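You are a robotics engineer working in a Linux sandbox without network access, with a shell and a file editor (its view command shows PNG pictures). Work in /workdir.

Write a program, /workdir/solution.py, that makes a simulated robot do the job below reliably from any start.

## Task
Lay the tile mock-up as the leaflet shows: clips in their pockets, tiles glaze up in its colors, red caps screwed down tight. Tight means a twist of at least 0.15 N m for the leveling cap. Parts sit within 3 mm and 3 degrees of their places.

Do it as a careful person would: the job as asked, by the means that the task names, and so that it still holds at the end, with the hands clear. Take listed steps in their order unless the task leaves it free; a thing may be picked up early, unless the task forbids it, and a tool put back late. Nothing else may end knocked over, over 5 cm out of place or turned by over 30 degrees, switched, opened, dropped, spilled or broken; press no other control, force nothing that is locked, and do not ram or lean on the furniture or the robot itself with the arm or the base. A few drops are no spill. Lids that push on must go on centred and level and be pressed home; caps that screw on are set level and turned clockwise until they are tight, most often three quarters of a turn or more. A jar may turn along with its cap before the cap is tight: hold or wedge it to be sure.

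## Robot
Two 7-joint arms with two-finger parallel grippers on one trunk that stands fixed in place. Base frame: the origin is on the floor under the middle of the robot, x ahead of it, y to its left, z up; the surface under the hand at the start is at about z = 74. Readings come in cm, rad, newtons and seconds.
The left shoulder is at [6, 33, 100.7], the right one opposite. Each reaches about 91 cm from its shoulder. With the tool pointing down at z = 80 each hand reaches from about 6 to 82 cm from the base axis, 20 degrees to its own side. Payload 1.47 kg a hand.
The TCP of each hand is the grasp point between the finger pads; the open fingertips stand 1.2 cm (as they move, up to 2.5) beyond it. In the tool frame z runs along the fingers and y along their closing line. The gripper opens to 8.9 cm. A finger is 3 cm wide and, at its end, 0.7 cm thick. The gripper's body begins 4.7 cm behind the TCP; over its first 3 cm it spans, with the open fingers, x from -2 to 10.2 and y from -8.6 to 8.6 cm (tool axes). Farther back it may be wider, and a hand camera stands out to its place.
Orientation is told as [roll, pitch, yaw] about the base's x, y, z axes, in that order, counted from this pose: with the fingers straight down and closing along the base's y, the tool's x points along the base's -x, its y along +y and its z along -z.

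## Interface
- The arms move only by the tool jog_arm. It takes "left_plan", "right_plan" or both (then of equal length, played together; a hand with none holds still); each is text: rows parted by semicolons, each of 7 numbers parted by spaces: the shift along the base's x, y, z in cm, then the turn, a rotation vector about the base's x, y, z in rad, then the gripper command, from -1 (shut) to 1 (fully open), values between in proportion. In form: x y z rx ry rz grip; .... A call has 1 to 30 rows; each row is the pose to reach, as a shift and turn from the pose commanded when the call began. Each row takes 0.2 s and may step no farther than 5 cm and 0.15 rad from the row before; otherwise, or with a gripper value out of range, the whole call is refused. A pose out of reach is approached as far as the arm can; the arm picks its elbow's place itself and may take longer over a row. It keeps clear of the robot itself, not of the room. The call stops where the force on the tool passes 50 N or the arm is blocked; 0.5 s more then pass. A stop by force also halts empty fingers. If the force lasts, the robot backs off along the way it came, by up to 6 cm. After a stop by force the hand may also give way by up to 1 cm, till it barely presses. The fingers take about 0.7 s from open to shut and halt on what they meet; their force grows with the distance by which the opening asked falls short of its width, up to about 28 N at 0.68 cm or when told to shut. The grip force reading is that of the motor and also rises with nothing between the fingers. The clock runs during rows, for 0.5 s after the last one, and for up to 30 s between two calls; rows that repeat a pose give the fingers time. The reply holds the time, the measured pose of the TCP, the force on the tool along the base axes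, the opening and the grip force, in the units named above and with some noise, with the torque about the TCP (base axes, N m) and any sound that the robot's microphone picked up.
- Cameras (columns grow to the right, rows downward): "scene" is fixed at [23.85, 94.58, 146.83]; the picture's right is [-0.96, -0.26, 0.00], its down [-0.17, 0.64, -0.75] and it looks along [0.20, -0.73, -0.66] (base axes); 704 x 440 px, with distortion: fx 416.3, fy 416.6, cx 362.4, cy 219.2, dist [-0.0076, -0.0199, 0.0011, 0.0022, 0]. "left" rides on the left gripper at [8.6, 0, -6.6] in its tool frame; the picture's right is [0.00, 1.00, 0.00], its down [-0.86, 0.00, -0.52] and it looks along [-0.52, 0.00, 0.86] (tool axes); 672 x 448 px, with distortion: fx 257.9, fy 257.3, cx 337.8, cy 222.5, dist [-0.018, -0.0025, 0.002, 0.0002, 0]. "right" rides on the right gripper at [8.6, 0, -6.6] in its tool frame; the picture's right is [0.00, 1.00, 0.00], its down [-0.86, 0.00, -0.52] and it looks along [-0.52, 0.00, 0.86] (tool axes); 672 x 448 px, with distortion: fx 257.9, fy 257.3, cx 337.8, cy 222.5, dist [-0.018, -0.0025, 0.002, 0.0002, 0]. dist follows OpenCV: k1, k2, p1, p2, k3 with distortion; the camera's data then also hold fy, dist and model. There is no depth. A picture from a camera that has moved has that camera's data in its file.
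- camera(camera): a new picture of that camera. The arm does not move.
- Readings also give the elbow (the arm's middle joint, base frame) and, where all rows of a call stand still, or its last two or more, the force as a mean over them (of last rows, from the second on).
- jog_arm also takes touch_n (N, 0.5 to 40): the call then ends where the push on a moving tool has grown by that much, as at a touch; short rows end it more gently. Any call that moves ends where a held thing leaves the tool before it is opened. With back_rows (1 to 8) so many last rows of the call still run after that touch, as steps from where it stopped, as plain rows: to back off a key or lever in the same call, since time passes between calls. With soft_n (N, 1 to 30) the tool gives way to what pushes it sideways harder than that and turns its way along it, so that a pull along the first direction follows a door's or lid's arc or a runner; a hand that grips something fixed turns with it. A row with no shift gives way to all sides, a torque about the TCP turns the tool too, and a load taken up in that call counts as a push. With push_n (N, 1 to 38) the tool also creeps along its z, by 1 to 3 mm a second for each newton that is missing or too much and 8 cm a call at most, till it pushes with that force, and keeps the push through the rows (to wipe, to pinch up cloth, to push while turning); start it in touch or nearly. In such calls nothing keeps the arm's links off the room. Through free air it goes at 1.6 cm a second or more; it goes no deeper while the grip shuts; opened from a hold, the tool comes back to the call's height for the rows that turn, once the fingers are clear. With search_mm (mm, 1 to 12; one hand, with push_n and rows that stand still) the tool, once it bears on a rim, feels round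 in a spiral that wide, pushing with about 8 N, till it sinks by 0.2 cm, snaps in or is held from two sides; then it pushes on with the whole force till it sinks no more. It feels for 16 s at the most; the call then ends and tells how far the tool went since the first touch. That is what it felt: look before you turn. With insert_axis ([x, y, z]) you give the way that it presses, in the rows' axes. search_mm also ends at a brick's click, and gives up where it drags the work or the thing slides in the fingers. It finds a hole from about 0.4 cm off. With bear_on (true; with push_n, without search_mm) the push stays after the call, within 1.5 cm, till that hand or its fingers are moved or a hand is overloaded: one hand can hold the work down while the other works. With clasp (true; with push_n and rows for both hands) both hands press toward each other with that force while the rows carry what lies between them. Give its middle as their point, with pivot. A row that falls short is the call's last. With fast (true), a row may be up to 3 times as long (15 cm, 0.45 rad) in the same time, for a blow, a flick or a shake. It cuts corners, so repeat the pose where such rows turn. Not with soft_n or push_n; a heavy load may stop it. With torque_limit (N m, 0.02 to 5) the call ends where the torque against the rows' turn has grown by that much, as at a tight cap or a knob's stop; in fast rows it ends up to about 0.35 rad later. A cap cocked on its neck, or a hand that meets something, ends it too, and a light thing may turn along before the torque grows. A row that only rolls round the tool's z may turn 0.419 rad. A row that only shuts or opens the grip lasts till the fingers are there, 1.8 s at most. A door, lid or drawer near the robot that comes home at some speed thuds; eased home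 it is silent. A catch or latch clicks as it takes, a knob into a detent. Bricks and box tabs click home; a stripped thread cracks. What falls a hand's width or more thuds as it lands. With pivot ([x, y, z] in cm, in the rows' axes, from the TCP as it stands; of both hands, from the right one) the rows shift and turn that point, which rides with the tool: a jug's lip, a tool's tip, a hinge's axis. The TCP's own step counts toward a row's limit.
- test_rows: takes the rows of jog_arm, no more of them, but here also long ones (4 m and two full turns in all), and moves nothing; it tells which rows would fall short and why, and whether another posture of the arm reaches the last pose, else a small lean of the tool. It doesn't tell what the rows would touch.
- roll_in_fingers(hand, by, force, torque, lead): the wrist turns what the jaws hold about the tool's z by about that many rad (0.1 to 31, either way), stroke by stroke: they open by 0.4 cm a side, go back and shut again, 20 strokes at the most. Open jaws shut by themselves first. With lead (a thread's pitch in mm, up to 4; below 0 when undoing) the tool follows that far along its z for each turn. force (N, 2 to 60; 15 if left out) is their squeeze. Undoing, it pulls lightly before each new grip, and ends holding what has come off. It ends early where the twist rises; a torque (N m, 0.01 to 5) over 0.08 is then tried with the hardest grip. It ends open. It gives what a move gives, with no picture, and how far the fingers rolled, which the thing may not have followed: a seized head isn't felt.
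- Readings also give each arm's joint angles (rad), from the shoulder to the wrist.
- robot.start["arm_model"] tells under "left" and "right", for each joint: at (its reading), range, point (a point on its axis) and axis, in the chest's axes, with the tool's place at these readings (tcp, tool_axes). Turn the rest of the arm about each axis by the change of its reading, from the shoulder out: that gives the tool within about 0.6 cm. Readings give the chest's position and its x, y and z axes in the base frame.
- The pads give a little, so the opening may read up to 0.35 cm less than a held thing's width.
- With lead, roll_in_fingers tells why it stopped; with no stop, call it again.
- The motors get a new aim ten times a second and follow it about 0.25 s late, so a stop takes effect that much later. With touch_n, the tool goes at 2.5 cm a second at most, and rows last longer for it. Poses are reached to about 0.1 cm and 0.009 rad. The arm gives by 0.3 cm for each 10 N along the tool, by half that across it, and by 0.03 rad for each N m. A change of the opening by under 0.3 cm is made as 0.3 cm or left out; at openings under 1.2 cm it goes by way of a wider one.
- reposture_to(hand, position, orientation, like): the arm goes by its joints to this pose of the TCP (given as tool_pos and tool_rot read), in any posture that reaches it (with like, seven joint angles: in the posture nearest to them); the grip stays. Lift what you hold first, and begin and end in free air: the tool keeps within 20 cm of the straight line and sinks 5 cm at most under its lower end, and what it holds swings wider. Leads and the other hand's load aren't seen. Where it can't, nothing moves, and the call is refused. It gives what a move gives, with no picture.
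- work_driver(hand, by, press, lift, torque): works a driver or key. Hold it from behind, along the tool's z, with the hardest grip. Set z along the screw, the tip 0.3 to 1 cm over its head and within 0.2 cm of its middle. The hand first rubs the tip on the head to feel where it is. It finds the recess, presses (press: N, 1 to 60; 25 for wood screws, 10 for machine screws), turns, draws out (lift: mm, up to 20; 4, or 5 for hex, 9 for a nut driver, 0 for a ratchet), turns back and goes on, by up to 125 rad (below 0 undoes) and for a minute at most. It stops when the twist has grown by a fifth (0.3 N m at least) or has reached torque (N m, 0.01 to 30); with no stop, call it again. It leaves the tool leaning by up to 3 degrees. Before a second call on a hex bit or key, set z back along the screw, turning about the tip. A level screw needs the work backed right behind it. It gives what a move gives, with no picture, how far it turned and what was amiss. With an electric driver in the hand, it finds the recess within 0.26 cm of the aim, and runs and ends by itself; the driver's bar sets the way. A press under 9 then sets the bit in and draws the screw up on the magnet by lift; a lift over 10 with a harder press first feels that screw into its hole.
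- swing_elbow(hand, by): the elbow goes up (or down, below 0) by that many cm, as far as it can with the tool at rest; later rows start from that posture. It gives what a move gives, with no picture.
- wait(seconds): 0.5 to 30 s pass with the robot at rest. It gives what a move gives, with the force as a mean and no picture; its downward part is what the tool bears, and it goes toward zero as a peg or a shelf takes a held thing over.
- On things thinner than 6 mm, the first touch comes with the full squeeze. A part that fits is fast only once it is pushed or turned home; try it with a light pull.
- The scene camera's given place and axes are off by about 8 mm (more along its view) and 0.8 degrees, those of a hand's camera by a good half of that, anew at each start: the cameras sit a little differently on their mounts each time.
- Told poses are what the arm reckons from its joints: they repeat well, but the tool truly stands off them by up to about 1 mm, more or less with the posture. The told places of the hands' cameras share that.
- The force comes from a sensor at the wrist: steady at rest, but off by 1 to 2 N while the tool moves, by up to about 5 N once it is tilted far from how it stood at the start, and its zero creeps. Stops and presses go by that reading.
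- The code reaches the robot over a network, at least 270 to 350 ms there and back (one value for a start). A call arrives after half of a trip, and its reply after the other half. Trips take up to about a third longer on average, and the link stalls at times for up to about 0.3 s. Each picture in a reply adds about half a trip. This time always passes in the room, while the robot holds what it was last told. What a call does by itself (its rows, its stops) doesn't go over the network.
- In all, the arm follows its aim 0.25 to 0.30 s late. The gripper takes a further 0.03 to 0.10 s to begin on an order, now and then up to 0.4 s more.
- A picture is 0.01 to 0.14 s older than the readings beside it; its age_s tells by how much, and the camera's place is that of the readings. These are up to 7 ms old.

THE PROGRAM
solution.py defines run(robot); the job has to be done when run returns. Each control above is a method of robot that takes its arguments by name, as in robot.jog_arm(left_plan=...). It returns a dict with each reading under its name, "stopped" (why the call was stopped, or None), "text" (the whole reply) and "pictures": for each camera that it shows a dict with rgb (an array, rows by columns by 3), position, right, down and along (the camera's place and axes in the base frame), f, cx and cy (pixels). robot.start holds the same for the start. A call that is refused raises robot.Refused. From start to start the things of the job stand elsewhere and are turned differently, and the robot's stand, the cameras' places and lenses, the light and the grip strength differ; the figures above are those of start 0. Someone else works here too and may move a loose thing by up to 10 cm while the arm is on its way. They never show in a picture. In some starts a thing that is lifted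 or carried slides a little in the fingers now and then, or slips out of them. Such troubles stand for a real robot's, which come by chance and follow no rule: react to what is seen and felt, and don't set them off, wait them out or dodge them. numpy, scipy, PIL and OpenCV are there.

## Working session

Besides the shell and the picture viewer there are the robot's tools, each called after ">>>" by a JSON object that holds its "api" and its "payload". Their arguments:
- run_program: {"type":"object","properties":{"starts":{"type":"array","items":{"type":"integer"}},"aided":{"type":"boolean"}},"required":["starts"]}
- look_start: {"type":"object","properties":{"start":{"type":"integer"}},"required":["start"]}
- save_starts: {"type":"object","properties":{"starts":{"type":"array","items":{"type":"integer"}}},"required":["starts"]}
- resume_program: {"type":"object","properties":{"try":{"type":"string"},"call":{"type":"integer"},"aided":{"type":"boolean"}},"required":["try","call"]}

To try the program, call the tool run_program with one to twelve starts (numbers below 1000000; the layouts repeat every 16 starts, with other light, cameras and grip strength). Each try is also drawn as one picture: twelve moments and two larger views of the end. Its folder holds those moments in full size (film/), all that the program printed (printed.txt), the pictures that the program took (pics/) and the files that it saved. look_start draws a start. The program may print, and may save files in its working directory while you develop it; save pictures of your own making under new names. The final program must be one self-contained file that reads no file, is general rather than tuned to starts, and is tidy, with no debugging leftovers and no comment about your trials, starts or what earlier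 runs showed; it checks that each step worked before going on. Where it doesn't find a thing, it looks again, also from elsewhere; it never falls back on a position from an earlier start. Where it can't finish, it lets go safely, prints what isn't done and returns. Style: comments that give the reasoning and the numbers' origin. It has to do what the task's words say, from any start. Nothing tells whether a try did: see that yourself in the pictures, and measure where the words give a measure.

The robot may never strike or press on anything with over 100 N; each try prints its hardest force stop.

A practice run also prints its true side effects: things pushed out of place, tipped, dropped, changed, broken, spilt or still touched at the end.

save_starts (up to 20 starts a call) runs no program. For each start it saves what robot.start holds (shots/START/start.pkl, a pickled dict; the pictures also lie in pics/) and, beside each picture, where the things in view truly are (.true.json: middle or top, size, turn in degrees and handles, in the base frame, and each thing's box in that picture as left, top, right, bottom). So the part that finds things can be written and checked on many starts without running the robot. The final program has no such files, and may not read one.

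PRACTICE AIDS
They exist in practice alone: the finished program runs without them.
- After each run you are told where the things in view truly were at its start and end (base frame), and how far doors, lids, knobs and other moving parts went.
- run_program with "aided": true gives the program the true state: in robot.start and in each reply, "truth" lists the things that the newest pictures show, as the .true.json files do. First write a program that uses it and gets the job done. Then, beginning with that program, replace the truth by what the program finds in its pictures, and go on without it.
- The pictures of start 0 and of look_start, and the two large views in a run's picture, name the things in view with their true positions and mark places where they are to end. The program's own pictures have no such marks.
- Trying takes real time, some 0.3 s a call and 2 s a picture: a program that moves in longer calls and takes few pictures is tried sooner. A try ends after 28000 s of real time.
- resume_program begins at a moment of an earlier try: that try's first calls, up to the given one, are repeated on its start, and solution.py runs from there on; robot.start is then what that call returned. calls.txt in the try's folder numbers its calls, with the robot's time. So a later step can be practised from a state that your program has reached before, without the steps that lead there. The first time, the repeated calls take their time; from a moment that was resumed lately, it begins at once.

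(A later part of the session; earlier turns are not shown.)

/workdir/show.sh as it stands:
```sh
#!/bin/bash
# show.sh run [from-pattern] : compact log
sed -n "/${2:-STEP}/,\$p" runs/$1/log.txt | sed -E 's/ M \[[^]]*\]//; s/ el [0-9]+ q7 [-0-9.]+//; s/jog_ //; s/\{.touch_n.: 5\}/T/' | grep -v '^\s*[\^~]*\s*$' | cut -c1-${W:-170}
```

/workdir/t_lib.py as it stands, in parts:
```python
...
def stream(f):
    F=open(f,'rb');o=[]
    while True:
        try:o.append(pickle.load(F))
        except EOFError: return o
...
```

```bash
cd /workdir && cat src/d_setup.py src/e_plan.py
```

```text
# --------------------------------------------------------------------------------------
# Knowing where things are
# --------------------------------------------------------------------------------------

BOARD_SPREAD = (0.3, 0.3, 0.04, 0, 0, 0.01)     # the arm's own error is about 1 mm at the most


class Bench:
    """The two arms and what is known of the things on the table."""

    def __init__(self, robot):
        self.robot = robot
        self.arms = [Arm(robot, side) for side in ("left", "right")]
        self.scene = Camera()
        self.board = self.leaflet = None
        self.loose = []             # parts on the table
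        self.laid = []              # parts in their places, with poses in the board's frame
        self.table_top = []         # points that are known to lie on the table

    @property
    def table(self):
        return TABLE_GUESS if self.board is None else self.board.t[2] - BOARD_FLOOR

    def laid_parts(self):
        return [Part(part.kind, self.board * part.pose) for part in self.laid]

    def tall_obstacles(self):
        return [] if self.leaflet is None else [leaflet_obstacle(self.leaflet)]

    def board_obstacle(self):
        foot = self.board * Pose((0, (BOARD_FRONT + BOARD_BACK) / 2, -BOARD_FLOOR))
        return Obstacle(foot, BOARD_X, (BOARD_BACK - BOARD_FRONT) / 2, BOARD_FLOOR + RIB_HEIGHT)

    def low_obstacles(self, but=None):
        parts = [part for part in self.loose if part is not but] + self.laid_parts()
        return [obstacle for part in parts for obstacle in part_obstacles(part)]

    # ---- going places ----

    def park(self, arm):
        """Beside its shoulder's line, high up, where the other hand never needs to be."""
        place = np.r_[arm.shoulder[:2] + (30, 9 * arm.sign), self.table + 24]
        if norm(arm.aim.t - place) > 1:
            self.rise(arm)
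            goal = arm.twisted(place, np.clip(arm.twist(arm.aim), -1, 1))
            arm.follow(arm.route(goal, self.tall_obstacles(), arm.asked_opening))

    def rise(self, arm):
        goal = self.above(arm.aim, arm.opening, arm.load)
        if goal.t[2] > arm.aim.t[2] + 0.5:
            arm.move(goal)

    def above(self, tool, opening, load=None):
        """Straight over a pose, where fingers and load pass over all but the leaflet."""
        lowest = finger_spheres(tool, opening)[:, 2].min()
        if load is not None:
            lowest = min(lowest, (tool * load.pose)(SHAPES[load.kind][0])[:, 2].min())
        return tool.shifted(max(0.0, self.table + CARRY - lowest) * UP)

    def travel(self, arm, goal, opening=None):
        for other in self.arms:
            if other is not arm:
                self.park(other)
        self.rise(arm)
        widest = arm.opening if opening is None else max(arm.opening, opening)
        arm.follow(arm.route(goal, self.tall_obstacles(), widest), opening)

    def can_hover(self, arm, tool, opening=FULL_OPENING, margin=1.0):
        return (arm.spare_reach(tool) > 0
                and clearance(arm.spheres(tool, opening), self.tall_obstacles()) > margin)

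    def look_from(self, arm, position, twist, lean):
        """A view from there, or from nearer the shoulder if reach or the leaflet ask for it."""
        position = np.array(position, float)
        for _ in range(25):
            tool = arm.twisted(position, twist, lean)
            if self.can_hover(arm, tool, margin=3):
                self.travel(arm, tool, None if arm.load else FULL_OPENING)
                return arm.view()
            position[:2] += 0.04 * (arm.shoulder - position)[:2]
        raise Setback(f"the {arm.side} hand finds no place to look from")

    def lookouts(self):
        """Poses to search the table from, as (arm, position, twist, lean), the best first.

        A lean of 0.55 turns the camera straight down.
        """
        for radius, bearing, height, twist, lean in (
                (45, 0.0, 28, 0.0, 0.65), (33, 0.0, 22, 0.0, 0.2), (45, -0.2, 26, 2.2, 0.0),
                (64, 0.0, 20, 0.0, 0.55), (50, 0.35, 22, -0.8, 0.45), (52, -0.55, 22, 0.8, 0.45),
                (32, -0.8, 20, -1.2, 0.45), (66, -0.35, 18, -0.7, 0.55), (35, 0.5, 20, 1.0, 0.45)):
            for arm in self.arms:
                angle = arm.sign * bearing
                place = arm.shoulder[:2] + radius * np.array([math.cos(angle), math.sin(angle)])
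                yield arm, np.r_[place, self.table + height], -arm.sign * twist, lean

    # ---- the board and the leaflet ----

    def spot_board(self, view):
        """Searches one view for the board, and takes its pose if the edges bear it out."""
        floor = self.table + BOARD_FLOOR
        _, pose = search_board(view, floor, self.laid)
        if pose is None:
            return False
        spread = (1, 1, 0.04, 0, 0, 0.03) if view.camera.calibrated else (1, 1, 1, 0.02, 0.02, 0.03)
        fit = fit_board(view, pose, spread, self.laid, reaches=(8, 4, 3, 2))
        # A false match, or the board turned about, bears out 15 % to 70 % of the edges.
        if fit.share < 0.75 or fit.count < 60:
            return False
        self.board = Pose.level(*fit.pose.t[:2], floor, fit.pose.yaw)
        return True

    def find_board(self, views=()):
        if any(map(self.spot_board, views)):
            return
        if self.board is not None:
            for arm, twist in product(self.arms, (0.0, 1.5)):
                position = np.r_[self.board.t[:2], self.table + 24]
                if self.spot_board(self.look_from(arm, position, twist, 0.5)):
                    return
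        if not any(self.spot_board(self.look_from(*lookout)) for lookout in self.lookouts()):
            raise Setback("the board isn't to be seen")

    def refit_board(self, view):
        """The board's pose as this view has it, which takes up the arm's own error there.

        None if the board isn't where it was.
        """
        fit = fit_board(view, self.board, BOARD_SPREAD, self.laid)
        if fit.share < 0.6 or fit.count < 40:
            return None
        self.board = Pose.level(*fit.pose.t[:2], self.board.t[2], fit.pose.yaw)
        return fit.pose

    def find_leaflet(self, views):
        """Takes the best match among the views; a true one scores 0.45 to 0.9."""
        score, pose = max((search_leaflet([view], self.table) for view in views),
                          key=lambda found: found[0])
        if score > 0.4:
            self.leaflet = pose
        return score > 0.4

    def calibrate_hand(self, arm):
        """Looks at the board from all round and feels its floor, to learn the camera's mount."""
        views = []
        way = 1 if arm.twist(arm.aim) < 0 else -1
        for twist, lean, height, shift in ((-1.9, 0.1, 17, (-4, 4)), (-0.9, 0.4, 14, (-7, 9)),
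                                           (0.3, 0.3, 17, (-1, 2)), (1.3, 0.35, 13, (-6, 3))):
            position = np.r_[self.board.t[:2] + np.multiply(shift, (1, arm.sign)),
                             self.table + height]
            views.append(self.look_from(arm, position, way * twist, lean))
        board = calibrate(views, self.board, 1.0)
        if board is None:
            self.find_board(views[::-1])
            return False
        self.board = board
        # The shut fingers are 3 by 1.4 cm and fit into any cell.
        spot = min((board((x, y, 0)) for row in ROWS for _, x, y in row if abs(x) < 10),
                   key=lambda point: norm(point - arm.shoulder))
        tool = min((tool_pose(spot + finger_length(0) * UP, board.yaw + k * math.pi)
                    for k in (0, 1)), key=lambda pose: abs(arm.twist(pose)))
        self.travel(arm, tool.shifted(CARRY * UP), 0.0)
        touched = arm.feel(tool.shifted(-0.6 * UP), 0.25)
        floor = arm.pose.t[2] - finger_length(0)
        self.rise(arm)
        # Had the board been moved meanwhile, the fingers might have met a rib.
        view = arm.view()
        fit = fit_board(view, board, (0.3, 0.3, 0.3, 0, 0, 0.01))
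        if not touched or fit.share < 0.7 or norm((fit.pose.t - board.t)[:2]) > 0.6:
            self.find_board([view])
            return False
        board = calibrate(views, Pose.level(*board.t[:2], floor, board.yaw), 0.02)
        if board is None:
            return False
        self.board = board
        arm.camera.wood = np.median([wood_tint(view, board) for view in views], 0)
        return True

    def study_leaflet(self):
        """Looks at the whole sheet with a calibrated camera. Returns that view."""
        x, y, _ = (self.leaflet or self.board.shifted((20, 0, 0))).t
        for (back, height, lean), arm in product(
                ((32, 27, 1.15), (26, 27, 1.1), (38, 24, 1.0), (22, 20, 1.0)), self.arms):
            tool = tool_pose((min(x - back, 55), y, self.table + height), math.pi, lean)
            if self.can_hover(arm, tool, margin=3):
                self.travel(arm, tool, FULL_OPENING)
                view = arm.view()
                if self.find_leaflet([view]):
                    return view
        raise Setback("the leaflet isn't to be seen")

    # ---- the loose parts ----

    def note(self, view):
        """Brings the loose parts up to date with a view. Returns those that it shows."""
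        hidden = [piece for part in self.laid_parts() for piece in part.pieces()]
        search = Search(view, self.board, self.table, hidden + leaflet_pieces(self.leaflet))
        self.loose = [part for part in self.loose if not search.is_gone(part)]
        board = self.board_obstacle()
        shown = [part for part in search.parts() if board.distance(part.pose.t) > 0]
        for part in self.loose:     # glare or a finger may hide a part from the search
            if norm(part.pose.t - view.pose.t) < 30 and not any(overlap(part, new) for new in shown):
                shown += filter(None, [search.refined(part)])
        for part in shown:
            rivals = [old for old in self.loose if overlap(old, part)]
            # A fit is the surer the nearer it was seen; a part may also have been moved.
            if part.score > 0.8 and part.distance < 45 or all(
                    part.score - part.distance / 100 > old.score - old.distance / 100 - 0.1
                    or part.kind == old.kind and part.distance < 22 for old in rivals):
                self.loose = [old for old in self.loose if old not in rivals] + [part]
            if part.score > 0.8:
                self.table_top += list(part.pieces()[0][:, :2])
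        return [part for part in shown if part in self.loose]

    def missing(self, least_score=0.7):
        """The kinds of which fewer parts are known than the leaflet lists."""
        known = [part.kind for part in self.laid + self.loose if part.score > least_score]
        return [kind for kind, count in STOCK.items() if known.count(kind) < count]

    def survey(self, kinds=STOCK):
        """Searches the table from one lookout after another, till these kinds are all found."""
        for lookout in self.lookouts():
            if not set(kinds) & set(self.missing()):
                return
            self.note(self.look_from(*lookout))

    def set_up(self):
        start = self.robot.start
        views = [arm.view(start) for arm in self.arms] + [View(start["pictures"]["scene"], self.scene)]
        self.find_leaflet(views)
        self.find_board(views)
        for arm in self.arms:
            if not any(self.calibrate_hand(arm) for _ in range(4)):
                raise Setback(f"the {arm.side} camera can't be calibrated")
        self.study_leaflet()
        self.table_top += list(self.board(box(BOARD_X, BOARD_BACK, 0, 0))[:, :2])
        self.survey()


# --------------------------------------------------------------------------------------
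# Choosing how to take a part and put it down
# --------------------------------------------------------------------------------------

RELEASE = 0.8                       # the fingers open by this much to let go
ROUGH = 2.0                         # the cost of a hold that only serves to bring a part nearer
MOST_DROP = 0.85                    # a finger is too thick for a joint, so a tile falls a little

# Where a hand stands to take or leave a part, and how far above its place it must let go.
Stance = namedtuple("Stance", "cost tool drop")
Move = namedtuple("Move", "cost arm hold part target")


def list_holds(kind):
    """The ways to hold a part from above, the best first. Leaning adds to the reach."""
    # Each: the tool's yaw on the part, the width, the height of the fingers' lowest corner
    # over the part's underside, the shifts off its middle, and the cost.
    if kind == "clip":
        grips = [(0.0, 2 * STEM_HALF[1], 1.8, (0,), 0.0)]
        grips += [(yaw, 2 * STEM_HALF[0], 1.8, (0,), ROUGH) for yaw in (1.3, math.pi / 2, 1.84)]
    elif kind == "cap":
        grips = [(0.0, 2 * CAP_BODY, 1.0, (0,), 0.0)]
    elif TILE_HALF_LENGTH[kind] > 5:
        grips = [(0.0, 2 * TILE_HALF_WIDTH, tip, (0, 1, -1, 2, -2, 3.5, -3.5), cost)
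                 for tip, cost in ((0.15, 0.0), (0.4, 0.2))]
    else:
        grips = [(math.pi / 2, 2 * TILE_HALF_LENGTH[kind], 0.15, (0, 0.8, -0.8), 0.0),
                 (0.0, 2 * TILE_HALF_WIDTH, 0.15, (0, 1.5, -1.5), 0.2)]
    holds = []
    for (yaw, width, tip, shifts, cost), lean in product(grips, (0, 0.12, 0.25, 0.4, 0.55, 0.7, 0.85)):
        if tip == 0.4 and lean > 0.25:
            continue
        # The more they lean, the more the fingers take a tile with one corner only.
        if kind in TILE_HALF_LENGTH:
            pinch = -1.5 * min(1, lean / 0.7), 0, finger_length(width)
        else:
            pinch = 0, 0, finger_length(width) - 0.6
        tool = tool_pose((0, 0, 0), yaw, lean)
        height = tip + tool(pinch)[2] - tool((-1.5, 0, finger_length(width)))[2]
        if kind not in TILE_HALF_LENGTH:
            height -= 0.9 * math.sin(lean)      # that corner stands beside the part, so lower
        for shift in shifts:
            place = turn(yaw * UP) @ (shift, 0, height) - tool(pinch)
            holds.append(Hold(kind, tool.shifted(place).inverse(), width,
                              cost + 2 * lean + 0.25 * abs(shift)))
    return sorted(holds, key=lambda hold: hold.cost)


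HOLDS = {kind: list_holds(kind) for kind in STOCK}


def alike(kind, pose):
    """The poses in which a part is the same as in this one."""
    count = 16 if kind == "cap" else 2
    return [pose * Pose.level(0, 0, 0, 2 * math.pi * k / count) for k in range(count)]


def wide_opening(hold):
    """The opening to come down round a part with."""
    return min(FULL_OPENING, hold.width + (1.6 if hold.kind in TILE_HALF_LENGTH else 2.2))


class Planner:
    def __init__(self, bench):
        self.bench = bench

    def near(self, position, but=None):
        """The obstacles that a hand at work there could meet."""
        bench = self.bench
        return [obstacle for obstacle in bench.low_obstacles(but) + [bench.board_obstacle()]
                if obstacle.distance(position) < 14]

    def has_room(self, arm, tool, opening):
        """Whether the arm reaches a pose and the one above it, with the hand clear of all."""
        if arm.spare_reach(tool) < 0 or arm.spare_reach(tool.shifted(CARRY * UP)) < 0:
            return False
        spheres = arm.spheres(tool, opening)
        return (spheres[:, 2] - spheres[:, 3]).min() > self.bench.table + 1 and clearance(
            np.r_[spheres, finger_spheres(tool, opening)], self.bench.tall_obstacles()) > 0.5

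    def to_take(self, arm, hold, part):
        """The best Stance to take a part with this hold, or None."""
        stances, opening = [], wide_opening(hold)
        for pose in alike(part.kind, part.pose):
            tool = pose * hold.pose.inverse()
            if self.has_room(arm, tool, opening):
                obstacles = self.near(pose.t, part)
                gap = clearance(np.r_[finger_spheres(tool, opening), finger_spheres(tool, hold.width),
                                      arm.spheres(tool, opening)], obstacles)
                if gap > 0.15:
                    cost = 0.1 * abs(arm.twist(tool)) + float(ramp(gap, 0.6, 0.0))
                    stances.append(Stance(cost, tool, 0.0))
        return min(stances, key=lambda stance: stance.cost, default=None)

    def to_leave(self, arm, hold, target, but=None, screwing=False):
        """The best Stance to leave a part at a pose, or None."""
        stances, opening = [], hold.width + RELEASE
        for pose in alike(hold.kind, target):
            tool = pose * hold.pose.inverse()
            if not self.has_room(arm, tool, opening):
                continue
            obstacles = self.near(pose.t, but)
            fingers = np.r_[finger_spheres(tool, hold.width), finger_spheres(tool, opening)]
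            # The fingers' ends may come near a neighbour's top; the rest needs more room.
            spheres = np.r_[fingers, arm.spheres(tool, opening)]
            spheres[spheres[:, 3] > 0, 3] += 0.2
            drops = np.arange(0, MOST_DROP, 0.04) if hold.kind in TILE_HALF_LENGTH else [0.0]
            drop = next((drop for drop in drops
                         if clearance(spheres + (0, 0, drop, 0), obstacles) > 0.06), None)
            if drop is not None:
                # Screwing turns the tool clockwise, so it begins on the other side.
                cost = 0.1 * abs(arm.twist(tool) - screwing) + drop + 4 * max(0.0, drop - 0.7)
                stances.append(Stance(cost, tool, drop))
        return min(stances, key=lambda stance: stance.cost, default=None)

    def holds_for(self, kind, target):
        """(cost, arm, hold) of the ways to bring a part into its place on the board."""
        ways = []
        for arm, hold in product(self.bench.arms, HOLDS[kind]):
            # A cap is screwed on with the tool along its stem.
            if hold.cost > {"cap": 0, "clip": ROUGH - 0.1}.get(kind, math.inf):
                continue
            stance = self.to_leave(arm, hold, target, screwing=kind == "cap")
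            if stance:
                ways.append((hold.cost + stance.cost, arm, hold))
        return sorted(ways, key=lambda way: way[0])

    def direct(self, parts, target, ways):
        """The best Move of one of the parts straight into its place, or None."""
        best = None
        for (cost, arm, hold), part in product(ways, parts):
            cost += 2 * (1 - min(part.score, 0.9))
            if best is None or cost < best.cost:
                stance = self.to_take(arm, hold, part)
                if stance and (best is None or cost + stance.cost < best.cost):
                    best = Move(cost + stance.cost, arm, hold, part, target)
        return best

    def is_free(self, part, but, margin):
        """Whether a part would lie well within the table and clear of everything."""
        bench = self.bench
        edge = cv2.convexHull(np.float32(bench.table_top))
        spheres = carried(part.pose, part_spheres(part.kind))
        return (clearance(spheres, self.near(part.pose.t, but) + bench.tall_obstacles()) > margin
                and all(cv2.pointPolygonTest(edge, (float(x), float(y)), True) > -1
                        for x, y, _ in part.pieces()[0]))

    def free_places(self, kind, near, but=None, margin=2.0):
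        """Poses on the table where a part could be put, the nearest first."""
        bench = self.bench
        low, high = np.min(bench.table_top, 0), np.max(bench.table_top, 0)
        spots = np.array([(x, y, bench.table) for x in np.arange(low[0] + 2, high[0], 2.0)
                          for y in np.arange(low[1] + 2, high[1], 2.0)])
        room = min(SHAPES[kind][0][:, :2].max(0)) + margin
        for obstacle in bench.low_obstacles(but) + bench.tall_obstacles() + [bench.board_obstacle()]:
            spots = spots[obstacle.distance(spots) > room]
        for spot in spots[np.argsort(norm(spots - near))]:
            for yaw in np.radians(np.arange(0, 180, 180 if kind == "cap" else 30)):
                part = Part(kind, Pose.level(*spot, yaw))
                if self.is_free(part, but, margin):
                    yield part

    def best_takes(self, part):
        """For each arm the best two ways to take a part, as (cost, arm, hold)."""
        takes = []
        for arm in self.bench.arms:
            stances = ((hold, self.to_take(arm, hold, part)) for hold in HOLDS[part.kind])
            takes += islice(((hold.cost + stance.cost, arm, hold)
                             for hold, stance in stances if stance), 2)
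        return sorted(takes, key=lambda take: take[0])

    def relay(self, parts, target, ways):
        """A Move to a place on the table from where one of the ways leads on, or None."""
        onward = [way for way in ways if way[0] < ways[0][0] + 0.5][:6]
        choices = [(takes, part) for part in parts if (takes := self.best_takes(part))]
        for takes, part in sorted(choices, key=lambda c: c[0][0][0] + 2 * (1 - c[1].score)):
            for stop in self.free_places(part.kind, (part.pose.t + target.t) / 2, part):
                if not any(arm.spare_reach(arm.twisted(stop.pose.t, 0)) > 2 for _, arm, _ in onward):
                    continue
                for cost, arm, hold in takes:
                    if self.to_leave(arm, hold, stop.pose, part) and any(
                            self.to_take(arm, hold, stop) for _, arm, hold in onward):
                        return Move(cost, arm, hold, part, stop.pose)
        return None
```

```bash
cd /workdir && cat src/f_job.py src/dev.py src/x_job.py t_lib.py
```

```text
# --------------------------------------------------------------------------------------
# Handling one part
# --------------------------------------------------------------------------------------

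THREAD_START = 1.86                 # a cap slides down its stem till it is this high over the floor
TWIST = 0.25                        # N m: well over the 0.15 asked, and the pads still hold


def apart(kind, a, b):
    """How far the corners of a part at one pose are from where they'd be at the other."""
    corners = SHAPES[kind][0]
    return min(norm(a(corners) - pose(corners)).max() for pose in alike(kind, b))


def fit_load(arm, view):
    """Fits the held part, which can slide along the pads and turn between them."""
    kind, pose = arm.load.kind, arm.load.pose
    return fit_edges(view, arm.pose, lambda eye: placed(part_edges(kind, pose.local(eye)), pose),
                     np.array([0.5, 0.05, 0.5, 0.01, 0.15, 0.01]), view.clear(hide_load=False),
                     (12, 6, 3, 2))


class Handler:
    def __init__(self, bench):
        self.bench, self.planner = bench, Planner(bench)

    # ---- taking and putting down ----

    def hover(self, arm, part, stance_for, opening):
        """Looks at a loose part from over its stance, till it lies where it is expected.

        Returns the part as seen from there and the stance for it.
        """
        bench = self.bench
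        settled = False
        for _ in range(4):
            stance = stance_for(part)
            if stance is None:
                break
            if settled:
                return part, stance
            bench.travel(arm, bench.above(stance.tool, opening), opening)
            shown = [new for new in bench.note(arm.view()) if new.kind == part.kind]
            seen = min(shown, key=lambda new: norm(new.pose.t - part.pose.t), default=None)
            if seen is None or not overlap(seen, part):
                bench.loose = [other for other in bench.loose if other is not part]
                raise Setback(f"the {part.kind} isn't where it was")
            settled, part = apart(part.kind, seen.pose, part.pose) < 0.8, seen
        raise Setback(f"the {arm.side} hand can't get at the {part.kind}")

    def take(self, arm, hold, part):
        part, stance = self.hover(arm, part, lambda part: self.planner.to_take(arm, hold, part),
                                  wide_opening(hold))
        if arm.feel(stance.tool):
            raise Setback(f"the fingers met something beside the {part.kind}")
        arm.set_opening(0)
        if not max(0.15, hold.width - 0.45) < arm.opening < hold.width + 0.25:
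            arm.set_opening(wide_opening(hold))
            raise Setback(f"the {part.kind} isn't squarely between the fingers")
        # The fingers have pushed the part to their middle and turned it square to them.
        closing = arm.pose.R[:, 1]
        place = part.pose.t - closing * ((part.pose.t - arm.pose.t) @ closing)
        yaw = arm.pose.yaw + (stance.tool * hold.pose).yaw - stance.tool.yaw
        arm.load = hold._replace(pose=arm.pose.inverse() * Pose.level(*place, yaw))
        self.bench.loose.remove(part)
        self.study_load(arm, arm.view())
        self.bench.rise(arm)

    def study_load(self, arm, view):
        return fit_load(arm, view)

    def let_go(self, arm):
        arm.set_opening(arm.load.width + RELEASE)
        arm.load = None
        self.bench.rise(arm)

    def put_down(self, arm, pose):
        """Sets the load on the table at a pose, after a look whether it is still free."""
        bench, kind = self.bench, arm.load.kind
        stance = self.planner.to_leave(arm, arm.load, pose)
        if stance is None:
            raise Setback(f"the {kind} can't be put down there")
        bench.travel(arm, bench.above(stance.tool, arm.opening, arm.load))
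        view = arm.view()
        self.study_load(arm, view)
        bench.note(view)
        if not self.planner.is_free(Part(kind, pose), None, 1.0):
            raise Setback(f"the place for the {kind} isn't free")
        arm.feel(stance.tool.shifted(-0.1 * UP), expected=0.4)
        rest = arm.pose * arm.load.pose
        if rest.t[2] > bench.table + 0.6:
            raise Setback(f"the {kind} met something on its way down")
        bench.loose.append(Part(kind, Pose.level(*rest.t[:2], bench.table, rest.yaw), 0.9, 20))
        self.let_go(arm)

    # ---- setting a part into its place ----

    def aim_at(self, arm, place):
        """Carries the load over a place on the board and looks. Returns the Stance for it."""
        bench = self.bench
        board, settled = bench.board, False
        for _ in range(4):
            stance = self.planner.to_leave(arm, arm.load, board * place,
                                           screwing=arm.load.kind == "cap")
            if stance is None:
                break
            if settled:
                return stance
            bench.travel(arm, bench.above(stance.tool, arm.opening, arm.load))
            view = arm.view()
            self.study_load(arm, view)
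            before, board = board, bench.refit_board(view)
            settled = board is not None and norm(board(place.t) - before(place.t)) < 0.6
            if board is None:
                bench.find_board([view])
                board = bench.board
        raise Setback(f"the {arm.side} hand can't bring the {arm.load.kind} to its place")

    def load_offset(self, arm, place):
        """Where the load is, seen from its place, after a new look at both."""
        view = arm.view()
        self.study_load(arm, view)
        board = self.bench.refit_board(view)
        if board is None:
            raise Setback("the board isn't where it was")
        return (board * place).local((arm.pose * arm.load.pose).t)

    def set_clip(self, arm, place):
        tool = self.aim_at(arm, place).tool
        arm.move(tool.shifted((arm.aim.t[2] - tool.t[2]) * UP))
        arm.feel(tool.shifted(-0.3 * UP), expected=0.5)
        offset = self.load_offset(arm, place)
        if norm(offset[:2]) > 0.4 or offset[2] > 1.2:
            raise Setback("the clip missed its pocket")
        if offset[2] > 0.3:
            # The pocket leaves 0.5 mm a side. A clip that is in would drag the board round.
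            arm.play([arm.aim] * 5, [0] * 5, push_n=10, search_mm=3, insert_axis=[0, 0, -1])
            self.load_offset(arm, place)
        self.let_go(arm)

    def set_tile(self, arm, place):
        _, tool, drop = self.aim_at(arm, place)
        # The stems leave 0.7 mm beside a tile, so it passes them 3 mm farther off.
        away = self.bench.board.R[:, 1] * np.sign(abs(place.t[1]) - 5.5) * np.sign(place.t[1])
        arm.move(tool.shifted(0.3 * away + (arm.aim.t[2] - tool.t[2]) * UP))
        if (arm.feel(tool.shifted(0.3 * away + 1.3 * UP))
                or arm.feel(tool.shifted(0.05 * away + max(drop, 0.1) * UP), 0.3)):
            raise Setback("the tile met something on its way down")
        if norm(self.load_offset(arm, place)[:2]) > 0.25:
            raise Setback("the tile isn't over its cell")
        self.let_go(arm)

    def set_cap(self, arm, place):
        tool = self.aim_at(arm, place).tool
        start = THREAD_START - place.t[2]
        arm.move(tool.shifted((arm.aim.t[2] - tool.t[2]) * UP))
        arm.feel(tool.shifted((start - 0.4) * UP), 0.3, expected=0.6)
        offset = self.load_offset(arm, place)
        if norm(offset[:2]) > 0.5:
            raise Setback("the cap missed its stem")
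        if offset[2] > start + 0.4:
            arm.play([arm.aim] * 5, [0] * 5, push_n=8, search_mm=3, insert_axis=[0, 0, -1])
            if self.load_offset(arm, place)[2] > start + 0.4:
                raise Setback("the cap doesn't go onto its stem")
        # A quarter turn under a light push starts the thread before the fingers let go.
        stem = Pose((arm.pose * arm.load.pose).t)
        rows = [stem * Pose.level(0, 0, 0, -0.133 * k) * stem.inverse() * arm.aim
                for k in range(1, 13)]
        arm.play(rows, [0] * len(rows), push_n=4)
        arm.load = None
        for _ in range(3):
            reply = arm.call(arm.robot.roll_in_fingers, hand=arm.side, by=20, force=15,
                             torque=TWIST, lead=2.5)
            arm.aim, arm.asked_opening = arm.pose, arm.opening
            if reply["stopped"]:
                break
        self.bench.rise(arm)

    def inspect(self, arm, part):
        """Where a part that should be in its place lies, in the board's frame."""
        bench, view = self.bench, arm.view()
        board = bench.refit_board(view)
        fit = fit_part(view, Part(part.kind, board * part.pose), (0.3, 0.3, 0.3, 0.1, 0.1, 0.1))
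        flat = fit_part(view, Part(part.kind, board * part.pose))
        return board, fit, flat


# --------------------------------------------------------------------------------------
# The job
# --------------------------------------------------------------------------------------

def steps():
    """The parts in the leaflet's order, each with its pose in the board's frame."""
    return ([Part("clip", Pose((x, y, -POCKET_DEPTH))) for x, y in POCKETS]
            + [Part(kind, Pose((x, y, 0))) for row in ROWS for kind, x, y in row]
            + [Part("cap", Pose((x, y, TILE_HEIGHT))) for x, y in POCKETS])


class Job:
    def __init__(self, robot):
        self.bench = Bench(robot)
        self.handler = Handler(self.bench)
        self.planner = self.handler.planner

    def fetch(self, step):
        """Gets a part for the step into a hand that reaches its place. Returns that arm."""
        bench, planner = self.bench, self.planner
        for _ in range(4):
            parts = [part for part in bench.loose if part.kind == step.kind]
            if not parts:
                bench.survey([step.kind])
                continue
            target = bench.board * step.pose
            ways = planner.holds_for(step.kind, target)
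            move = planner.direct(parts, target, ways) or planner.relay(parts, target, ways)
            if move is None:
                break
            self.handler.take(move.arm, move.hold, move.part)
            if move.target is target:
                return move.arm
            self.handler.put_down(move.arm, move.target)
        raise Setback(f"no {step.kind} is to be had")

    def clear_hand(self, arm):
        for part in islice(self.planner.free_places(arm.load.kind, arm.pose.t), 200):
            if self.planner.to_leave(arm, arm.load, part.pose):
                return self.handler.put_down(arm, part.pose)

    def lay(self, step):
        bench, handler = self.bench, self.handler
        setter = {"clip": handler.set_clip, "cap": handler.set_cap}.get(step.kind, handler.set_tile)
        tries = 0
        for _ in range(8):
            try:
                arm = next((arm for arm in bench.arms if arm.load), None)
                if arm and tries >= 2:
                    self.clear_hand(arm)
                    arm = None
                if arm is None:
                    arm, tries = self.fetch(step), 0
                tries += 1
                bench.rise(arm)
                setter(arm, step.pose)
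                bench.laid.append(step)
                handler.inspect(arm, step)
                return
            except Lost as lost:
                self.look_for(lost)
            except Setback as setback:
                self.noted(setback)
        raise Setback(f"the {step.kind} can't be laid")

    def noted(self, setback):
        pass

    def look_for(self, lost):
        bench = self.bench
        for twist in (0, -1.5, 1.5):
            tool = lost.arm.twisted(np.r_[lost.place[:2], bench.table + 13], twist, 0.3)
            bench.note(bench.look_from(lost.arm, tool.t, twist, 0.3))
        if lost.kind in bench.missing(0.6):
            raise Setback(f"the {lost.kind} is lost")
import pickle as _pk, time as _time, traceback as _tb
_LOG=open('log.txt','w')
def log(*a): print(*a,file=_LOG,flush=True)
def fp(p): return '(%.2f %.2f %.2f y%.1f t%.1f)'%(*p.t,math.degrees(p.yaw),math.degrees(min(p.tilt,math.pi-p.tilt)))
_STD=('stopped','text','clock','truth','pictures','chest position','chest axes','taken')
class Rec:
    def __init__(s,r): s.r=r;s.start=r.start;s.Refused=r.Refused;s.n=0;s.f=open('rec.pkl','wb');s.truth=r.start.get('truth');_pk.dump(('start',{},dict(r.start)),s.f)
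    def __getattr__(s,name):
        def call(**kw):
            try: r=getattr(s.r,name)(**kw)
            except s.r.Refused as e: log('REFUSED',name,kw,e);raise
            s.n+=1;_pk.dump((name,kw,dict(r)),s.f);s.f.flush();s.truth=r.get('truth',s.truth)
            ex={k:v for k,v in r.items() if k not in _STD and not k.startswith(('left_','right_')) and 'joints allow' not in k and 'as much as was asked' not in str(v)}
            if name in('camera','test_rows'): log('  #%d'%s.n,name,kw.get('camera',''),ex or '');return r
            h='left' if 'left_plan' in kw or kw.get('hand')=='left' else 'right' if name!='wait' else getattr(s,'h','left');s.h=h
            log('  #%d %.0fs'%(s.n,r['clock']),name[:4],h[0],{k:v for k,v in kw.items() if 'plan' not in k and k!='hand'} or '',r[h+'_tool_pos'],r[h+'_tool_rot'],'F',r[h+'_force'],'M',r[h+'_moment'],'w',r[h+'_width'],'el',round(r[h+'_elbow'][2]),'q7',r[h+'_joint angles'][6],'STOP' if r['stopped'] else '',ex or '')
            return r
        return call
def _pp(p): return None if p is None else (p.t,p.R)
def _up(p): return None if p is None else Pose(*p)
def dump(b):
    parts=lambda L:[(p.kind,_pp(p.pose),p.score,p.distance) for p in L]
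    return dict(board=_pp(b.board),leaf=_pp(b.leaflet),loose=parts(b.loose),laid=parts(b.laid),top=np.array(b.table_top),arm_model=b.robot.start['arm_model'],
        cams={a.side:(a.camera.mount,a.camera.wood) for a in b.arms},extra={k:getattr(b,k) for k in('rows','tight') if hasattr(b,k)})
def undump(b,S):
    parts=lambda L:[Part(k,_up(p),s,d) for k,p,s,d in L]
    b.board,b.leaflet,b.loose,b.laid,b.table_top=_up(S['board']),_up(S['leaf']),parts(S['loose']),parts(S['laid']),list(S['top'])
    for a in b.arms: a.camera.mount,a.camera.wood=S['cams'][a.side];a.camera.calibrated=True
    for k,v in S.get('extra',{}).items(): setattr(b,k,v)
def fparts(L): return ' '.join('%s%s s%.2f;'%(p.kind[:2],fp(p.pose),p.score) for p in L)

def _wrap(cls,name,after=None,before=None):
    f=getattr(cls,name)
    def g(*a,**k):
        if before: before(*a,**k)
        r=f(*a,**k)
        if after: after(r,*a,**k)
        return r
    setattr(cls,name,g)
def _rel(a,b):
    d=a.inverse()*b;return '%s r%s'%(d.t.round(2),np.degrees(turn_vector(d.R)).round(1))
def _fh(h):
    t=h.pose.inverse();return '%s w%.1f lean%.2f c%.2f'%(h.kind,h.width,lean_of(t),h.cost)
_fb=fit_board
def fit_board(view,guess,spread,laid=(),others=(),reaches=(6,3,2)):
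    f=_fb(view,guess,spread,laid,others,reaches)
    if spread is BOARD_SPREAD: log('   board',fp(f.pose),_rel(guess,f.pose),'sh%.2f n%d'%(f.share,f.count),f.spread[:2].round(3))
    return f
_fl=fit_load
def fit_load(arm,view,*a,**k):
    f=_fl(arm,view,*a,**k);log('   load',arm.load.kind,_rel(arm.pose,f.pose),'mid',(arm.pose.local(f.pose(arm.load.pose.t))-arm.load.pose.t).round(2),'sh%.2f n%d'%(f.share,f.count),f.spread[[0,2,4]].round(2),_true(arm));return f
def _true(arm):
    T=[t for t in arm.robot.truth or [] if 'board' not in t['name']]
    if not T: return ''
    p=arm.pose*arm.load.pose;c=p((0,0,max(q[:,2].max() for q in SHAPES[arm.load.kind])/2));t=min(T,key=lambda t:norm(t['centre']-c))
    return 'TRUE %s tilt%s'%(((t['centre']-c)@arm.pose.R).round(2),t.get('tilt'))
_wrap(Job,'noted',before=lambda s,e:log('SETBACK',e))
_wrap(Job,'look_for',before=lambda s,e:log('LOST',e,e.place))
_wrap(Handler,'take',before=lambda s,arm,hold,part:log('TAKE',arm.side,_fh(hold),fp(part.pose)))
_wrap(Handler,'hover',after=lambda r,*a:log('   seen',fparts([r[0]])))
_wrap(Handler,'put_down',before=lambda s,arm,pose:log('PUT',fp(pose)))
_wrap(Handler,'load_offset',after=lambda r,*a:log('   offset',r.round(2)))
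_wrap(Handler,'inspect',after=lambda r,s,arm,part:log('INSPECT',part.kind,_rel(r[0]*part.pose,r[1].pose),'sh%.2f'%r[1].share,'flat',_rel(r[0]*part.pose,r[2].pose),'sh%.2f n%d'%(r[2].share,r[2].count)))
def run(robot):
    resumed='arm_model' not in robot.start
    if resumed: robot.start=dict(robot.start,arm_model=STATE['arm_model'])
    robot=Rec(robot);job=Job(robot);b=job.bench
    try:
        if resumed: undump(b,STATE)
        else: b.set_up()
        for step in steps()[len(b.laid):]:
            log('STEP',len(b.laid),step.kind,step.pose.t,'call',robot.n,'cpu %.0f'%_time.process_time());_pk.dump(dump(b),open('state%d.pkl'%len(b.laid),'wb'))
            job.lay(step)
        for a in b.arms: b.park(a)
        print('DONE')
    except Exception as e: log(_tb.format_exc());print('FAILED at',len(b.laid),e)
import pickle,json,time,sys,glob
exec(open('src/a_head.py').read()+open('src/b_vision.py').read()+open('src/c_motion.py').read())
def load(f): return pickle.load(open(f,'rb'))
def stream(f):
    F=open(f,'rb');o=[]
    while True:
        try:o.append(pickle.load(F))
        except EOFError: return o
def toolpose(p,o): return Pose(p,Rotation.from_euler('xyz',o).as_matrix()@np.diag([-1.,1,-1]))
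def fp(p): return '(%.2f %.2f %.2f y%.1f t%.1f)'%(*p.t,math.degrees(p.yaw),math.degrees(min(p.tilt,math.pi-p.tilt)))
def cams(st):
    C={}
    for s,(m,w) in st['cams'].items():
        C[s]=Camera();C[s].mount=m;C[s].wood=w;C[s].calibrated=True
    return C
def view_at(S,n,C):
    side=S[n][1]['camera'];k=n
    while side+'_tool_pos' not in S[k][2]: k-=1
    r=S[k][2]
    return View(S[n][2]['pictures'][side],C[side],toolpose(r[side+'_tool_pos'],r[side+'_tool_rot']),r[side+'_width'])
def truth(i):
    T={}
    for c in('scene','left','right'):
        for t in json.load(open(f'shots/{i}/pics/000_{c}.true.json'))['things']:
            T[(t['name'],tuple(t['centre']))]=t
    return list(T.values())
def draw(view,parts,scale=2,col=(255,0,255)):
    im=cv2.resize(np.uint8(view.rgb),None,fx=scale,fy=scale,interpolation=cv2.INTER_CUBIC)
    for p in parts:
        e=placed(part_edges(p.kind,p.pose.local(view.pose.t)),p.pose)
        for q in view.project(e.points): cv2.circle(im,tuple(np.int32(np.round(((q+.5)*scale-.5)*4))),3,col,-1,shift=2)
    return im
def save(im,f='v/a.png'): cv2.imwrite(f,im[...,::-1])
exec(open('src/d_setup.py').read()+open('src/e_plan.py').read()+open('src/f_job.py').read()+open('src/dev.py').read().replace("open('log.txt','w')","sys.stdout"))
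def bench_at(run,step,S=None):
    S=S or stream(f'runs/{run}/rec.pkl');st=load(f'runs/{run}/state{step}.pkl')
    class R: start=dict(S[0][2],arm_model=st['arm_model'])
    b=Bench(R);undump(b,st);return S,b,{a.side:a.camera for a in b.arms}
```

```bash
cd /workdir && ls runs | tail -20; ls runs/018_start7; grep -n 'STEP 17' runs/018_start7/log.txt; W=260 ./show.sh 018_start7 'STEP 16'
```

```text
015_start6
015_start7
016_start10
016_start11
016_start12
016_start13
016_start14
016_start15
016_start3
016_start6
016_start8
016_start9
017_start0
017_start2
017_start5
017_start7
018_start0
018_start2
018_start5
018_start7
calls.txt
film
film.png
log.txt
pics
printed.txt
rec.pkl
solution.py
state0.pkl
state1.pkl
state10.pkl
state11.pkl
state12.pkl
state13.pkl
state14.pkl
state15.pkl
state16.pkl
state2.pkl
state3.pkl
state4.pkl
state5.pkl
state6.pkl
state7.pkl
state8.pkl
state9.pkl
STEP 16 cap [-11.6  -5.5   1. ] call 340 cpu 50
TAKE right cap w2.9 lean0.00 c0.00 (25.02 -16.91 73.98 y-0.0 t0.0)
  #341 787s r  [24.98, -16.9, 82.25] [0.0, 0.007, -2.358] F [-0.2, 0.9, 0.5] w 5.07  
  #342 camera right 
   seen ca(25.01 -16.98 73.98 y-0.0 t0.0) s0.85;
  #343 791s r T [25.05, -17.02, 77.44] [0.002, 0.003, -2.362] F [-0.4, 0.5, 0.8] w 5.07  
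  #344 792s r  [25.04, -17.01, 77.46] [0.002, 0.005, -2.36] F [-0.1, 0.5, 0.6] w 2.88  
  #345 camera right 
   load cap [ 0.04 -0.02 -0.06] r[ 0.1 -0.1  0. ] mid [ 0.03 -0.02 -0.06] sh0.89 n59 [0.04 0.03 0.01] TRUE [ 0.12 -0.04 -0.07] tilt0
  #346 794s r  [24.98, -17.04, 83.51] [0.002, 0.005, -2.36] F [-0.2, 0.4, 0.3] w 2.88  
  #347 797s r  [37.72, 11.64, 83.43] [0.002, 0.002, -1.192] F [0.2, 0.4, 0.2] w 2.88  
  #348 camera right 
   load cap [ 0.07 -0.06 -0.11] r[0.1 0.6 0. ] mid [ 0.1  -0.06 -0.11] sh0.98 n65 [0.04 0.03 0.01] TRUE [ 0.07 -0.    0.  ] tilt0
   board (42.80 -0.08 75.38 y-90.5 t0.0) [ 0.06 -0.26 -0.01] r[0.  0.  0.2] sh0.82 n432 [0.01  0.006]
  #349 798s r  [37.41, 11.53, 83.44] [0.003, 0.004, -1.192] F [0.0, 0.2, 0.3] w 2.88  
  #350 802s r T [37.47, 11.56, 80.74] [0.003, 0.004, -1.192] F [-0.1, 0.0, 1.2] w 2.88 STOP 
  #351 camera right 
   load cap [ 0.09 -0.06 -0.05] r[0.2 0.4 0. ] mid [ 0.12 -0.07 -0.05] sh0.97 n66 [0.04 0.03 0.01] TRUE [ 0.16 -0.02  0.01] tilt0
   board (42.81 -0.07 75.36 y-90.5 t0.0) [-0.    0.01 -0.02] r[0. 0. 0.] sh0.73 n323 [0.011 0.007]
   offset [0.01 0.08 0.9 ]
  #352 805s r {'push_n': 4} [37.38, 11.61, 80.65] [0.004, 0.003, -2.788] F [-1.1, -1.2, 3.2] w 2.88  
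  #353 848s roll r {'by': 20, 'force': 15, 'torque': 0.25, 'lead': 2.5} [37.47, 11.59, 80.64] [-0.005, -0.009, 1.723] F [-1.2, 2.4, 0.4] w 2.88 STOP {'fingers rolled': 1.902, 'strokes': 7}
  #354 850s r  [37.43, 11.6, 82.46] [-0.007, -0.002, 1.712] F [-0.3, 0.5, 0.4] w 2.88  
  #355 camera right 
   board (42.78 -0.09 75.39 y-90.5 t0.0) [ 0.02 -0.03  0.01] r[ 0.   0.  -0.1] sh0.58 n258 [0.007 0.006]
Traceback (most recent call last):
  File "solution.py", line 1836, in run
    job.lay(step)
  File "solution.py", line 1746, in lay
    handler.inspect(arm, step)
  File "solution.py", line 1799, in g
    r=f(*a,**k)
  File "solution.py", line 1684, in inspect
    fit = fit_part(view, Part(part.kind, board * part.pose), (0.3, 0.3, 0.3, 0.1, 0.1, 0.1))
TypeError: unsupported operand type(s) for *: 'NoneType' and 'Pose'
```

```bash
cd /workdir && cat > t_a.py <<'E'
from t_lib import *
for run in ('018_start7','018_start0','017_start0'):
    try: S=stream(f'runs/{run}/rec.pkl')
    except Exception as e: print(e);continue
    for n,(name,kw,r) in enumerate(S):
        if name=='roll_in_fingers':
            h=kw['hand'];print(run,n,r['stopped'],r.get('fingers rolled'),r.get('strokes'),r[h+'_tool_pos'],r[h+'_moment'],round(r['clock']-S[n-1][2]['clock']))
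            if run=='018_start7' and n==353: print(r['text'])
E
python3 t_a.py; ls runs/018_start7/pics | tail -5
```

```text
018_start7 322 None 17.104 6 [48.42, 3.82, 79.91] [-0.11, -0.05, 0.01] 61
018_start7 323 the twist at the wrist rose to the torque asked for 0.524 2 [48.49, 3.81, 79.96] [-0.05, -0.08, 0.0] 22
018_start7 338 the twist at the wrist rose to the torque asked for 16.738 8 [48.44, -11.61, 80.4] [-0.07, 0.0, -0.01] 71
018_start7 353 the arm has no room for the strokes 1.902 7 [37.47, 11.59, 80.64] [-0.1, 0.02, 0.02] 43
clock: 848.3
left_tool_pos: [35.95, 42.02, 97.96]
left_tool_rot: [-0.002, -0.002, 2.813]
left_force: [0.2, -0.2, -0.1]
left_moment: [0.04, 0.02, -0.01]
left_width: 5.76
left_gripper_force: 0.2
left_joint angles: [0.264, -0.627, -0.464, 2.503, -0.284, 1.227, -0.353]
left_elbow: [-6.31, 38.71, 127.21]
right_tool_pos: [37.47, 11.59, 80.64]
right_tool_rot: [-0.005, -0.009, 1.723]
right_force: [-1.2, 2.4, 0.4]
right_moment: [-0.1, 0.02, 0.02]
right_width: 2.88
right_gripper_force: 25.7
right_joint angles: [3.051, -1.134, -1.768, 1.838, -1.189, 1.276, 3.067]
right_elbow: [33.3, -30.31, 112.21]
chest position: [0.0, 0.01, 100.7]
chest axes: [[1.0, 0.0, 0.0], [0.0, 1.0, 0.0], [0.0, 0.0, 1.0]]
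fingers rolled: 1.902
strokes: 7
stopped: the arm has no room for the strokes
018_start0 321 the twist at the wrist rose to the torque asked for 17.279 8 [50.75, 10.65, 79.9] [-0.01, 0.01, -0.01] 71
018_start0 336 the twist at the wrist rose to the torque asked for 17.174 8 [50.91, -4.82, 79.99] [-0.01, 0.02, -0.01] 69
018_start0 351 the twist at the wrist rose to the torque asked for 17.558 8 [39.57, 18.17, 79.78] [-0.02, 0.02, -0.01] 70
018_start0 378 the twist at the wrist rose to the torque asked for 17.349 8 [39.89, 2.68, 80.33] [0.02, -0.04, 0.01] 71
396_right.png
399_right.json
399_right.png
404_right.json
404_right.png
```

```bash
cd /workdir && cat > t_a.py <<'E'
from t_lib import *
S=stream('runs/018_start7/rec.pkl')
print(S[0][2]['arm_model']['right']['range'],S[0][2]['arm_model']['left']['range'])
for n,(name,kw,r) in enumerate(S):
    if n>305 and 'right_tool_pos' in r: print(n,name[:4],r['right_tool_pos'],r['right_tool_rot'][2],r['right_joint angles'],r['right_elbow'])
for run in ('018_start0','018_start2','018_start5','018_start7'):
    S=stream(f'runs/{run}/rec.pkl')
    for h in('left','right'):
        J=np.array([r[h+'_joint angles'] for _,_,r in S if h+'_joint angles' in r]);print(run,h,J.min(0).round(2),J.max(0).round(2))
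E
python3 t_a.py
```

```text
[[-3.05433, 3.05433], [-2.02458, 2.05949], [-3.05433, 3.05433], [-0.05236, 3.15905], [-3.05433, 3.05433], [-1.65806, 3.10669], [-3.05433, 3.05433]] [[-3.05433, 3.05433], [-2.02458, 2.05949], [-3.05433, 3.05433], [-0.05236, 3.15905], [-3.05433, 3.05433], [-1.65806, 3.10669], [-3.05433, 3.05433]]
306 jog_ [35.87, -42.01, 98.02] 2.286 [1.169, -1.307, -0.92, 2.421, -0.904, 1.759, 1.461] [-0.89, -59.89, 111.42]
307 jog_ [35.87, -42.01, 98.02] 2.286 [1.169, -1.307, -0.92, 2.421, -0.904, 1.759, 1.461] [-0.89, -59.89, 111.42]
309 jog_ [35.87, -42.0, 98.02] 2.286 [1.169, -1.307, -0.92, 2.421, -0.904, 1.758, 1.461] [-0.89, -59.89, 111.42]
310 jog_ [40.03, -35.58, 82.23] -3.136 [1.422, -1.449, -1.386, 2.562, -1.346, 1.562, 0.85] [6.82, -62.41, 105.21]
312 jog_ [40.17, -35.56, 77.51] -3.136 [1.429, -1.464, -1.539, 2.58, -1.485, 1.489, 0.86] [7.09, -62.59, 103.99]
313 jog_ [40.16, -35.54, 77.54] -3.136 [1.431, -1.461, -1.538, 2.581, -1.489, 1.491, 0.867] [7.18, -62.51, 104.11]
315 jog_ [40.14, -35.56, 83.61] -3.138 [1.429, -1.436, -1.342, 2.553, -1.312, 1.58, 0.855] [7.0, -62.31, 105.79]
316 jog_ [48.55, 3.68, 83.56] -1.569 [2.827, -1.377, -1.536, 1.735, -1.37, 1.562, -0.148] [34.91, -36.9, 106.5]
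318 jog_ [48.33, 3.78, 83.65] -1.578 [2.827, -1.375, -1.534, 1.738, -1.368, 1.562, -0.134] [34.89, -36.89, 106.59]
319 jog_ [48.38, 3.73, 80.78] -1.578 [2.826, -1.417, -1.571, 1.752, -1.417, 1.531, -0.129] [35.2, -37.0, 105.21]
321 jog_ [48.21, 3.91, 80.7] 3.115 [2.833, -1.29, -1.667, 1.772, -1.326, 1.412, 1.459] [34.5, -36.6, 108.3]
322 roll [48.42, 3.82, 79.91] 1.7 [3.0, -0.85, -2.1, 1.801, -0.876, 1.019, 2.7] [30.18, -31.79, 118.08]
323 roll [48.49, 3.81, 79.96] -1.059 [2.862, -1.178, -1.778, 1.765, -1.223, 1.306, -0.684] [33.81, -35.71, 110.9]
324 jog_ [48.5, 3.78, 82.46] -1.059 [2.85, -1.147, -1.74, 1.758, -1.187, 1.339, -0.696] [33.4, -35.79, 112.0]
326 jog_ [31.82, -22.28, 82.26] -2.749 [1.538, -0.997, -1.246, 2.8, -1.07, 1.136, 0.787] [10.2, -56.9, 118.0]
328 jog_ [31.81, -22.32, 77.51] -2.746 [1.639, -0.911, -1.471, 2.812, -1.236, 0.984, 0.845] [12.79, -55.39, 119.09]
329 jog_ [31.77, -22.33, 77.49] -2.746 [1.639, -0.911, -1.473, 2.812, -1.236, 0.983, 0.845] [12.79, -55.39, 119.09]
331 jog_ [31.77, -22.33, 83.54] -2.747 [1.517, -1.012, -1.19, 2.791, -1.025, 1.173, 0.768] [9.59, -57.1, 117.91]
332 jog_ [48.27, -11.71, 83.45] -1.578 [2.328, -1.044, -1.623, 2.114, -1.136, 1.271, -0.346] [27.31, -47.91, 115.19]
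334 jog_ [48.35, -11.73, 83.56] -1.58 [2.328, -1.042, -1.621, 2.11, -1.134, 1.272, -0.346] [27.31, -47.91, 115.19]
335 jog_ [48.39, -11.69, 80.76] -1.58 [2.353, -1.063, -1.689, 2.121, -1.185, 1.223, -0.328] [28.0, -47.7, 114.39]
337 jog_ [48.31, -11.63, 80.64] 3.109 [2.407, -0.827, -1.826, 2.14, -0.986, 1.023, 1.169] [26.09, -44.3, 119.61]
338 roll [48.44, -11.61, 80.4] 2.21 [2.499, -0.649, -1.972, 2.157, -0.801, 0.881, 1.957] [24.39, -40.7, 122.81]
339 jog_ [48.51, -11.65, 82.34] 2.21 [2.459, -0.62, -1.916, 2.152, -0.757, 0.915, 1.929] [23.42, -40.78, 123.5]
341 jog_ [24.98, -16.9, 82.25] -2.358 [1.679, -1.018, -1.138, 2.909, -1.03, 1.122, 0.665] [13.3, -56.09, 117.98]
343 jog_ [25.05, -17.02, 77.44] -2.362 [1.777, -0.876, -1.377, 2.923, -1.215, 0.934, 0.731] [15.5, -53.32, 120.21]
344 jog_ [25.04, -17.01, 77.46] -2.36 [1.775, -0.876, -1.375, 2.925, -1.216, 0.934, 0.731] [15.51, -53.41, 120.18]
346 jog_ [24.98, -17.04, 83.51] -2.36 [1.658, -1.047, -1.08, 2.901, -0.981, 1.168, 0.649] [12.71, -56.6, 117.48]
347 jog_ [37.72, 11.64, 83.43] -1.192 [3.067, -1.005, -1.803, 1.819, -1.051, 1.243, -0.361] [31.72, -29.81, 115.4]
349 jog_ [37.41, 11.53, 83.44] -1.192 [3.06, -1.002, -1.798, 1.833, -1.052, 1.237, -0.353] [31.59, -29.99, 115.5]
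350 jog_ [37.47, 11.56, 80.74] -1.192 [3.063, -1.096, -1.796, 1.836, -1.15, 1.25, -0.316] [32.91, -29.99, 113.09]
352 jog_ [37.38, 11.61, 80.65] -2.788 [3.081, -1.056, -1.833, 1.836, -1.115, 1.22, 1.269] [32.4, -29.5, 114.0]
353 roll [37.47, 11.59, 80.64] 1.723 [3.051, -1.134, -1.768, 1.838, -1.189, 1.276, 3.067] [33.3, -30.31, 112.21]
354 jog_ [37.43, 11.6, 82.46] 1.712 [3.054, -1.072, -1.77, 1.831, -1.126, 1.274, 3.056] [32.59, -30.1, 113.8]
018_start0 left [-0.58 -1.2  -0.29  1.08 -0.5   0.2  -2.62] [1.01 1.03 1.34 2.98 0.53 1.23 1.7 ]
018_start0 right [ 0.28 -1.06 -2.55  0.88 -0.97  0.39 -2.42] [3.06 1.16 0.13 2.73 0.89 1.55 1.69]
018_start2 left [-0.71 -1.01 -0.28  1.23 -0.51 -0.1  -2.7 ] [0.67 0.92 1.24 2.89 0.55 1.25 1.79]
018_start2 right [ 0.48 -0.81 -2.52  0.79 -0.66  0.45 -2.43] [ 2.71  1.73 -0.54  2.66  1.7   1.55  1.07]
018_start5 left [-0.74 -0.91 -0.33  1.23 -0.5  -0.09 -2.63] [0.71 0.96 1.48 2.68 0.56 1.21 1.79]
018_start5 right [-2.82 -1.42  0.54  0.8  -0.66  0.32 -2.54] [-0.86  0.78  2.56  2.76  1.27  1.41  0.9 ]
018_start7 left [-0.61 -1.16 -1.2   1.64 -0.51  0.17 -2.62] [0.99 0.71 1.44 2.96 0.63 1.23 1.87]
018_start7 right [ 0.12 -1.46 -2.1   1.26 -1.49  0.35 -2.41] [3.08 0.59 0.07 3.01 0.62 1.76 3.07]
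```

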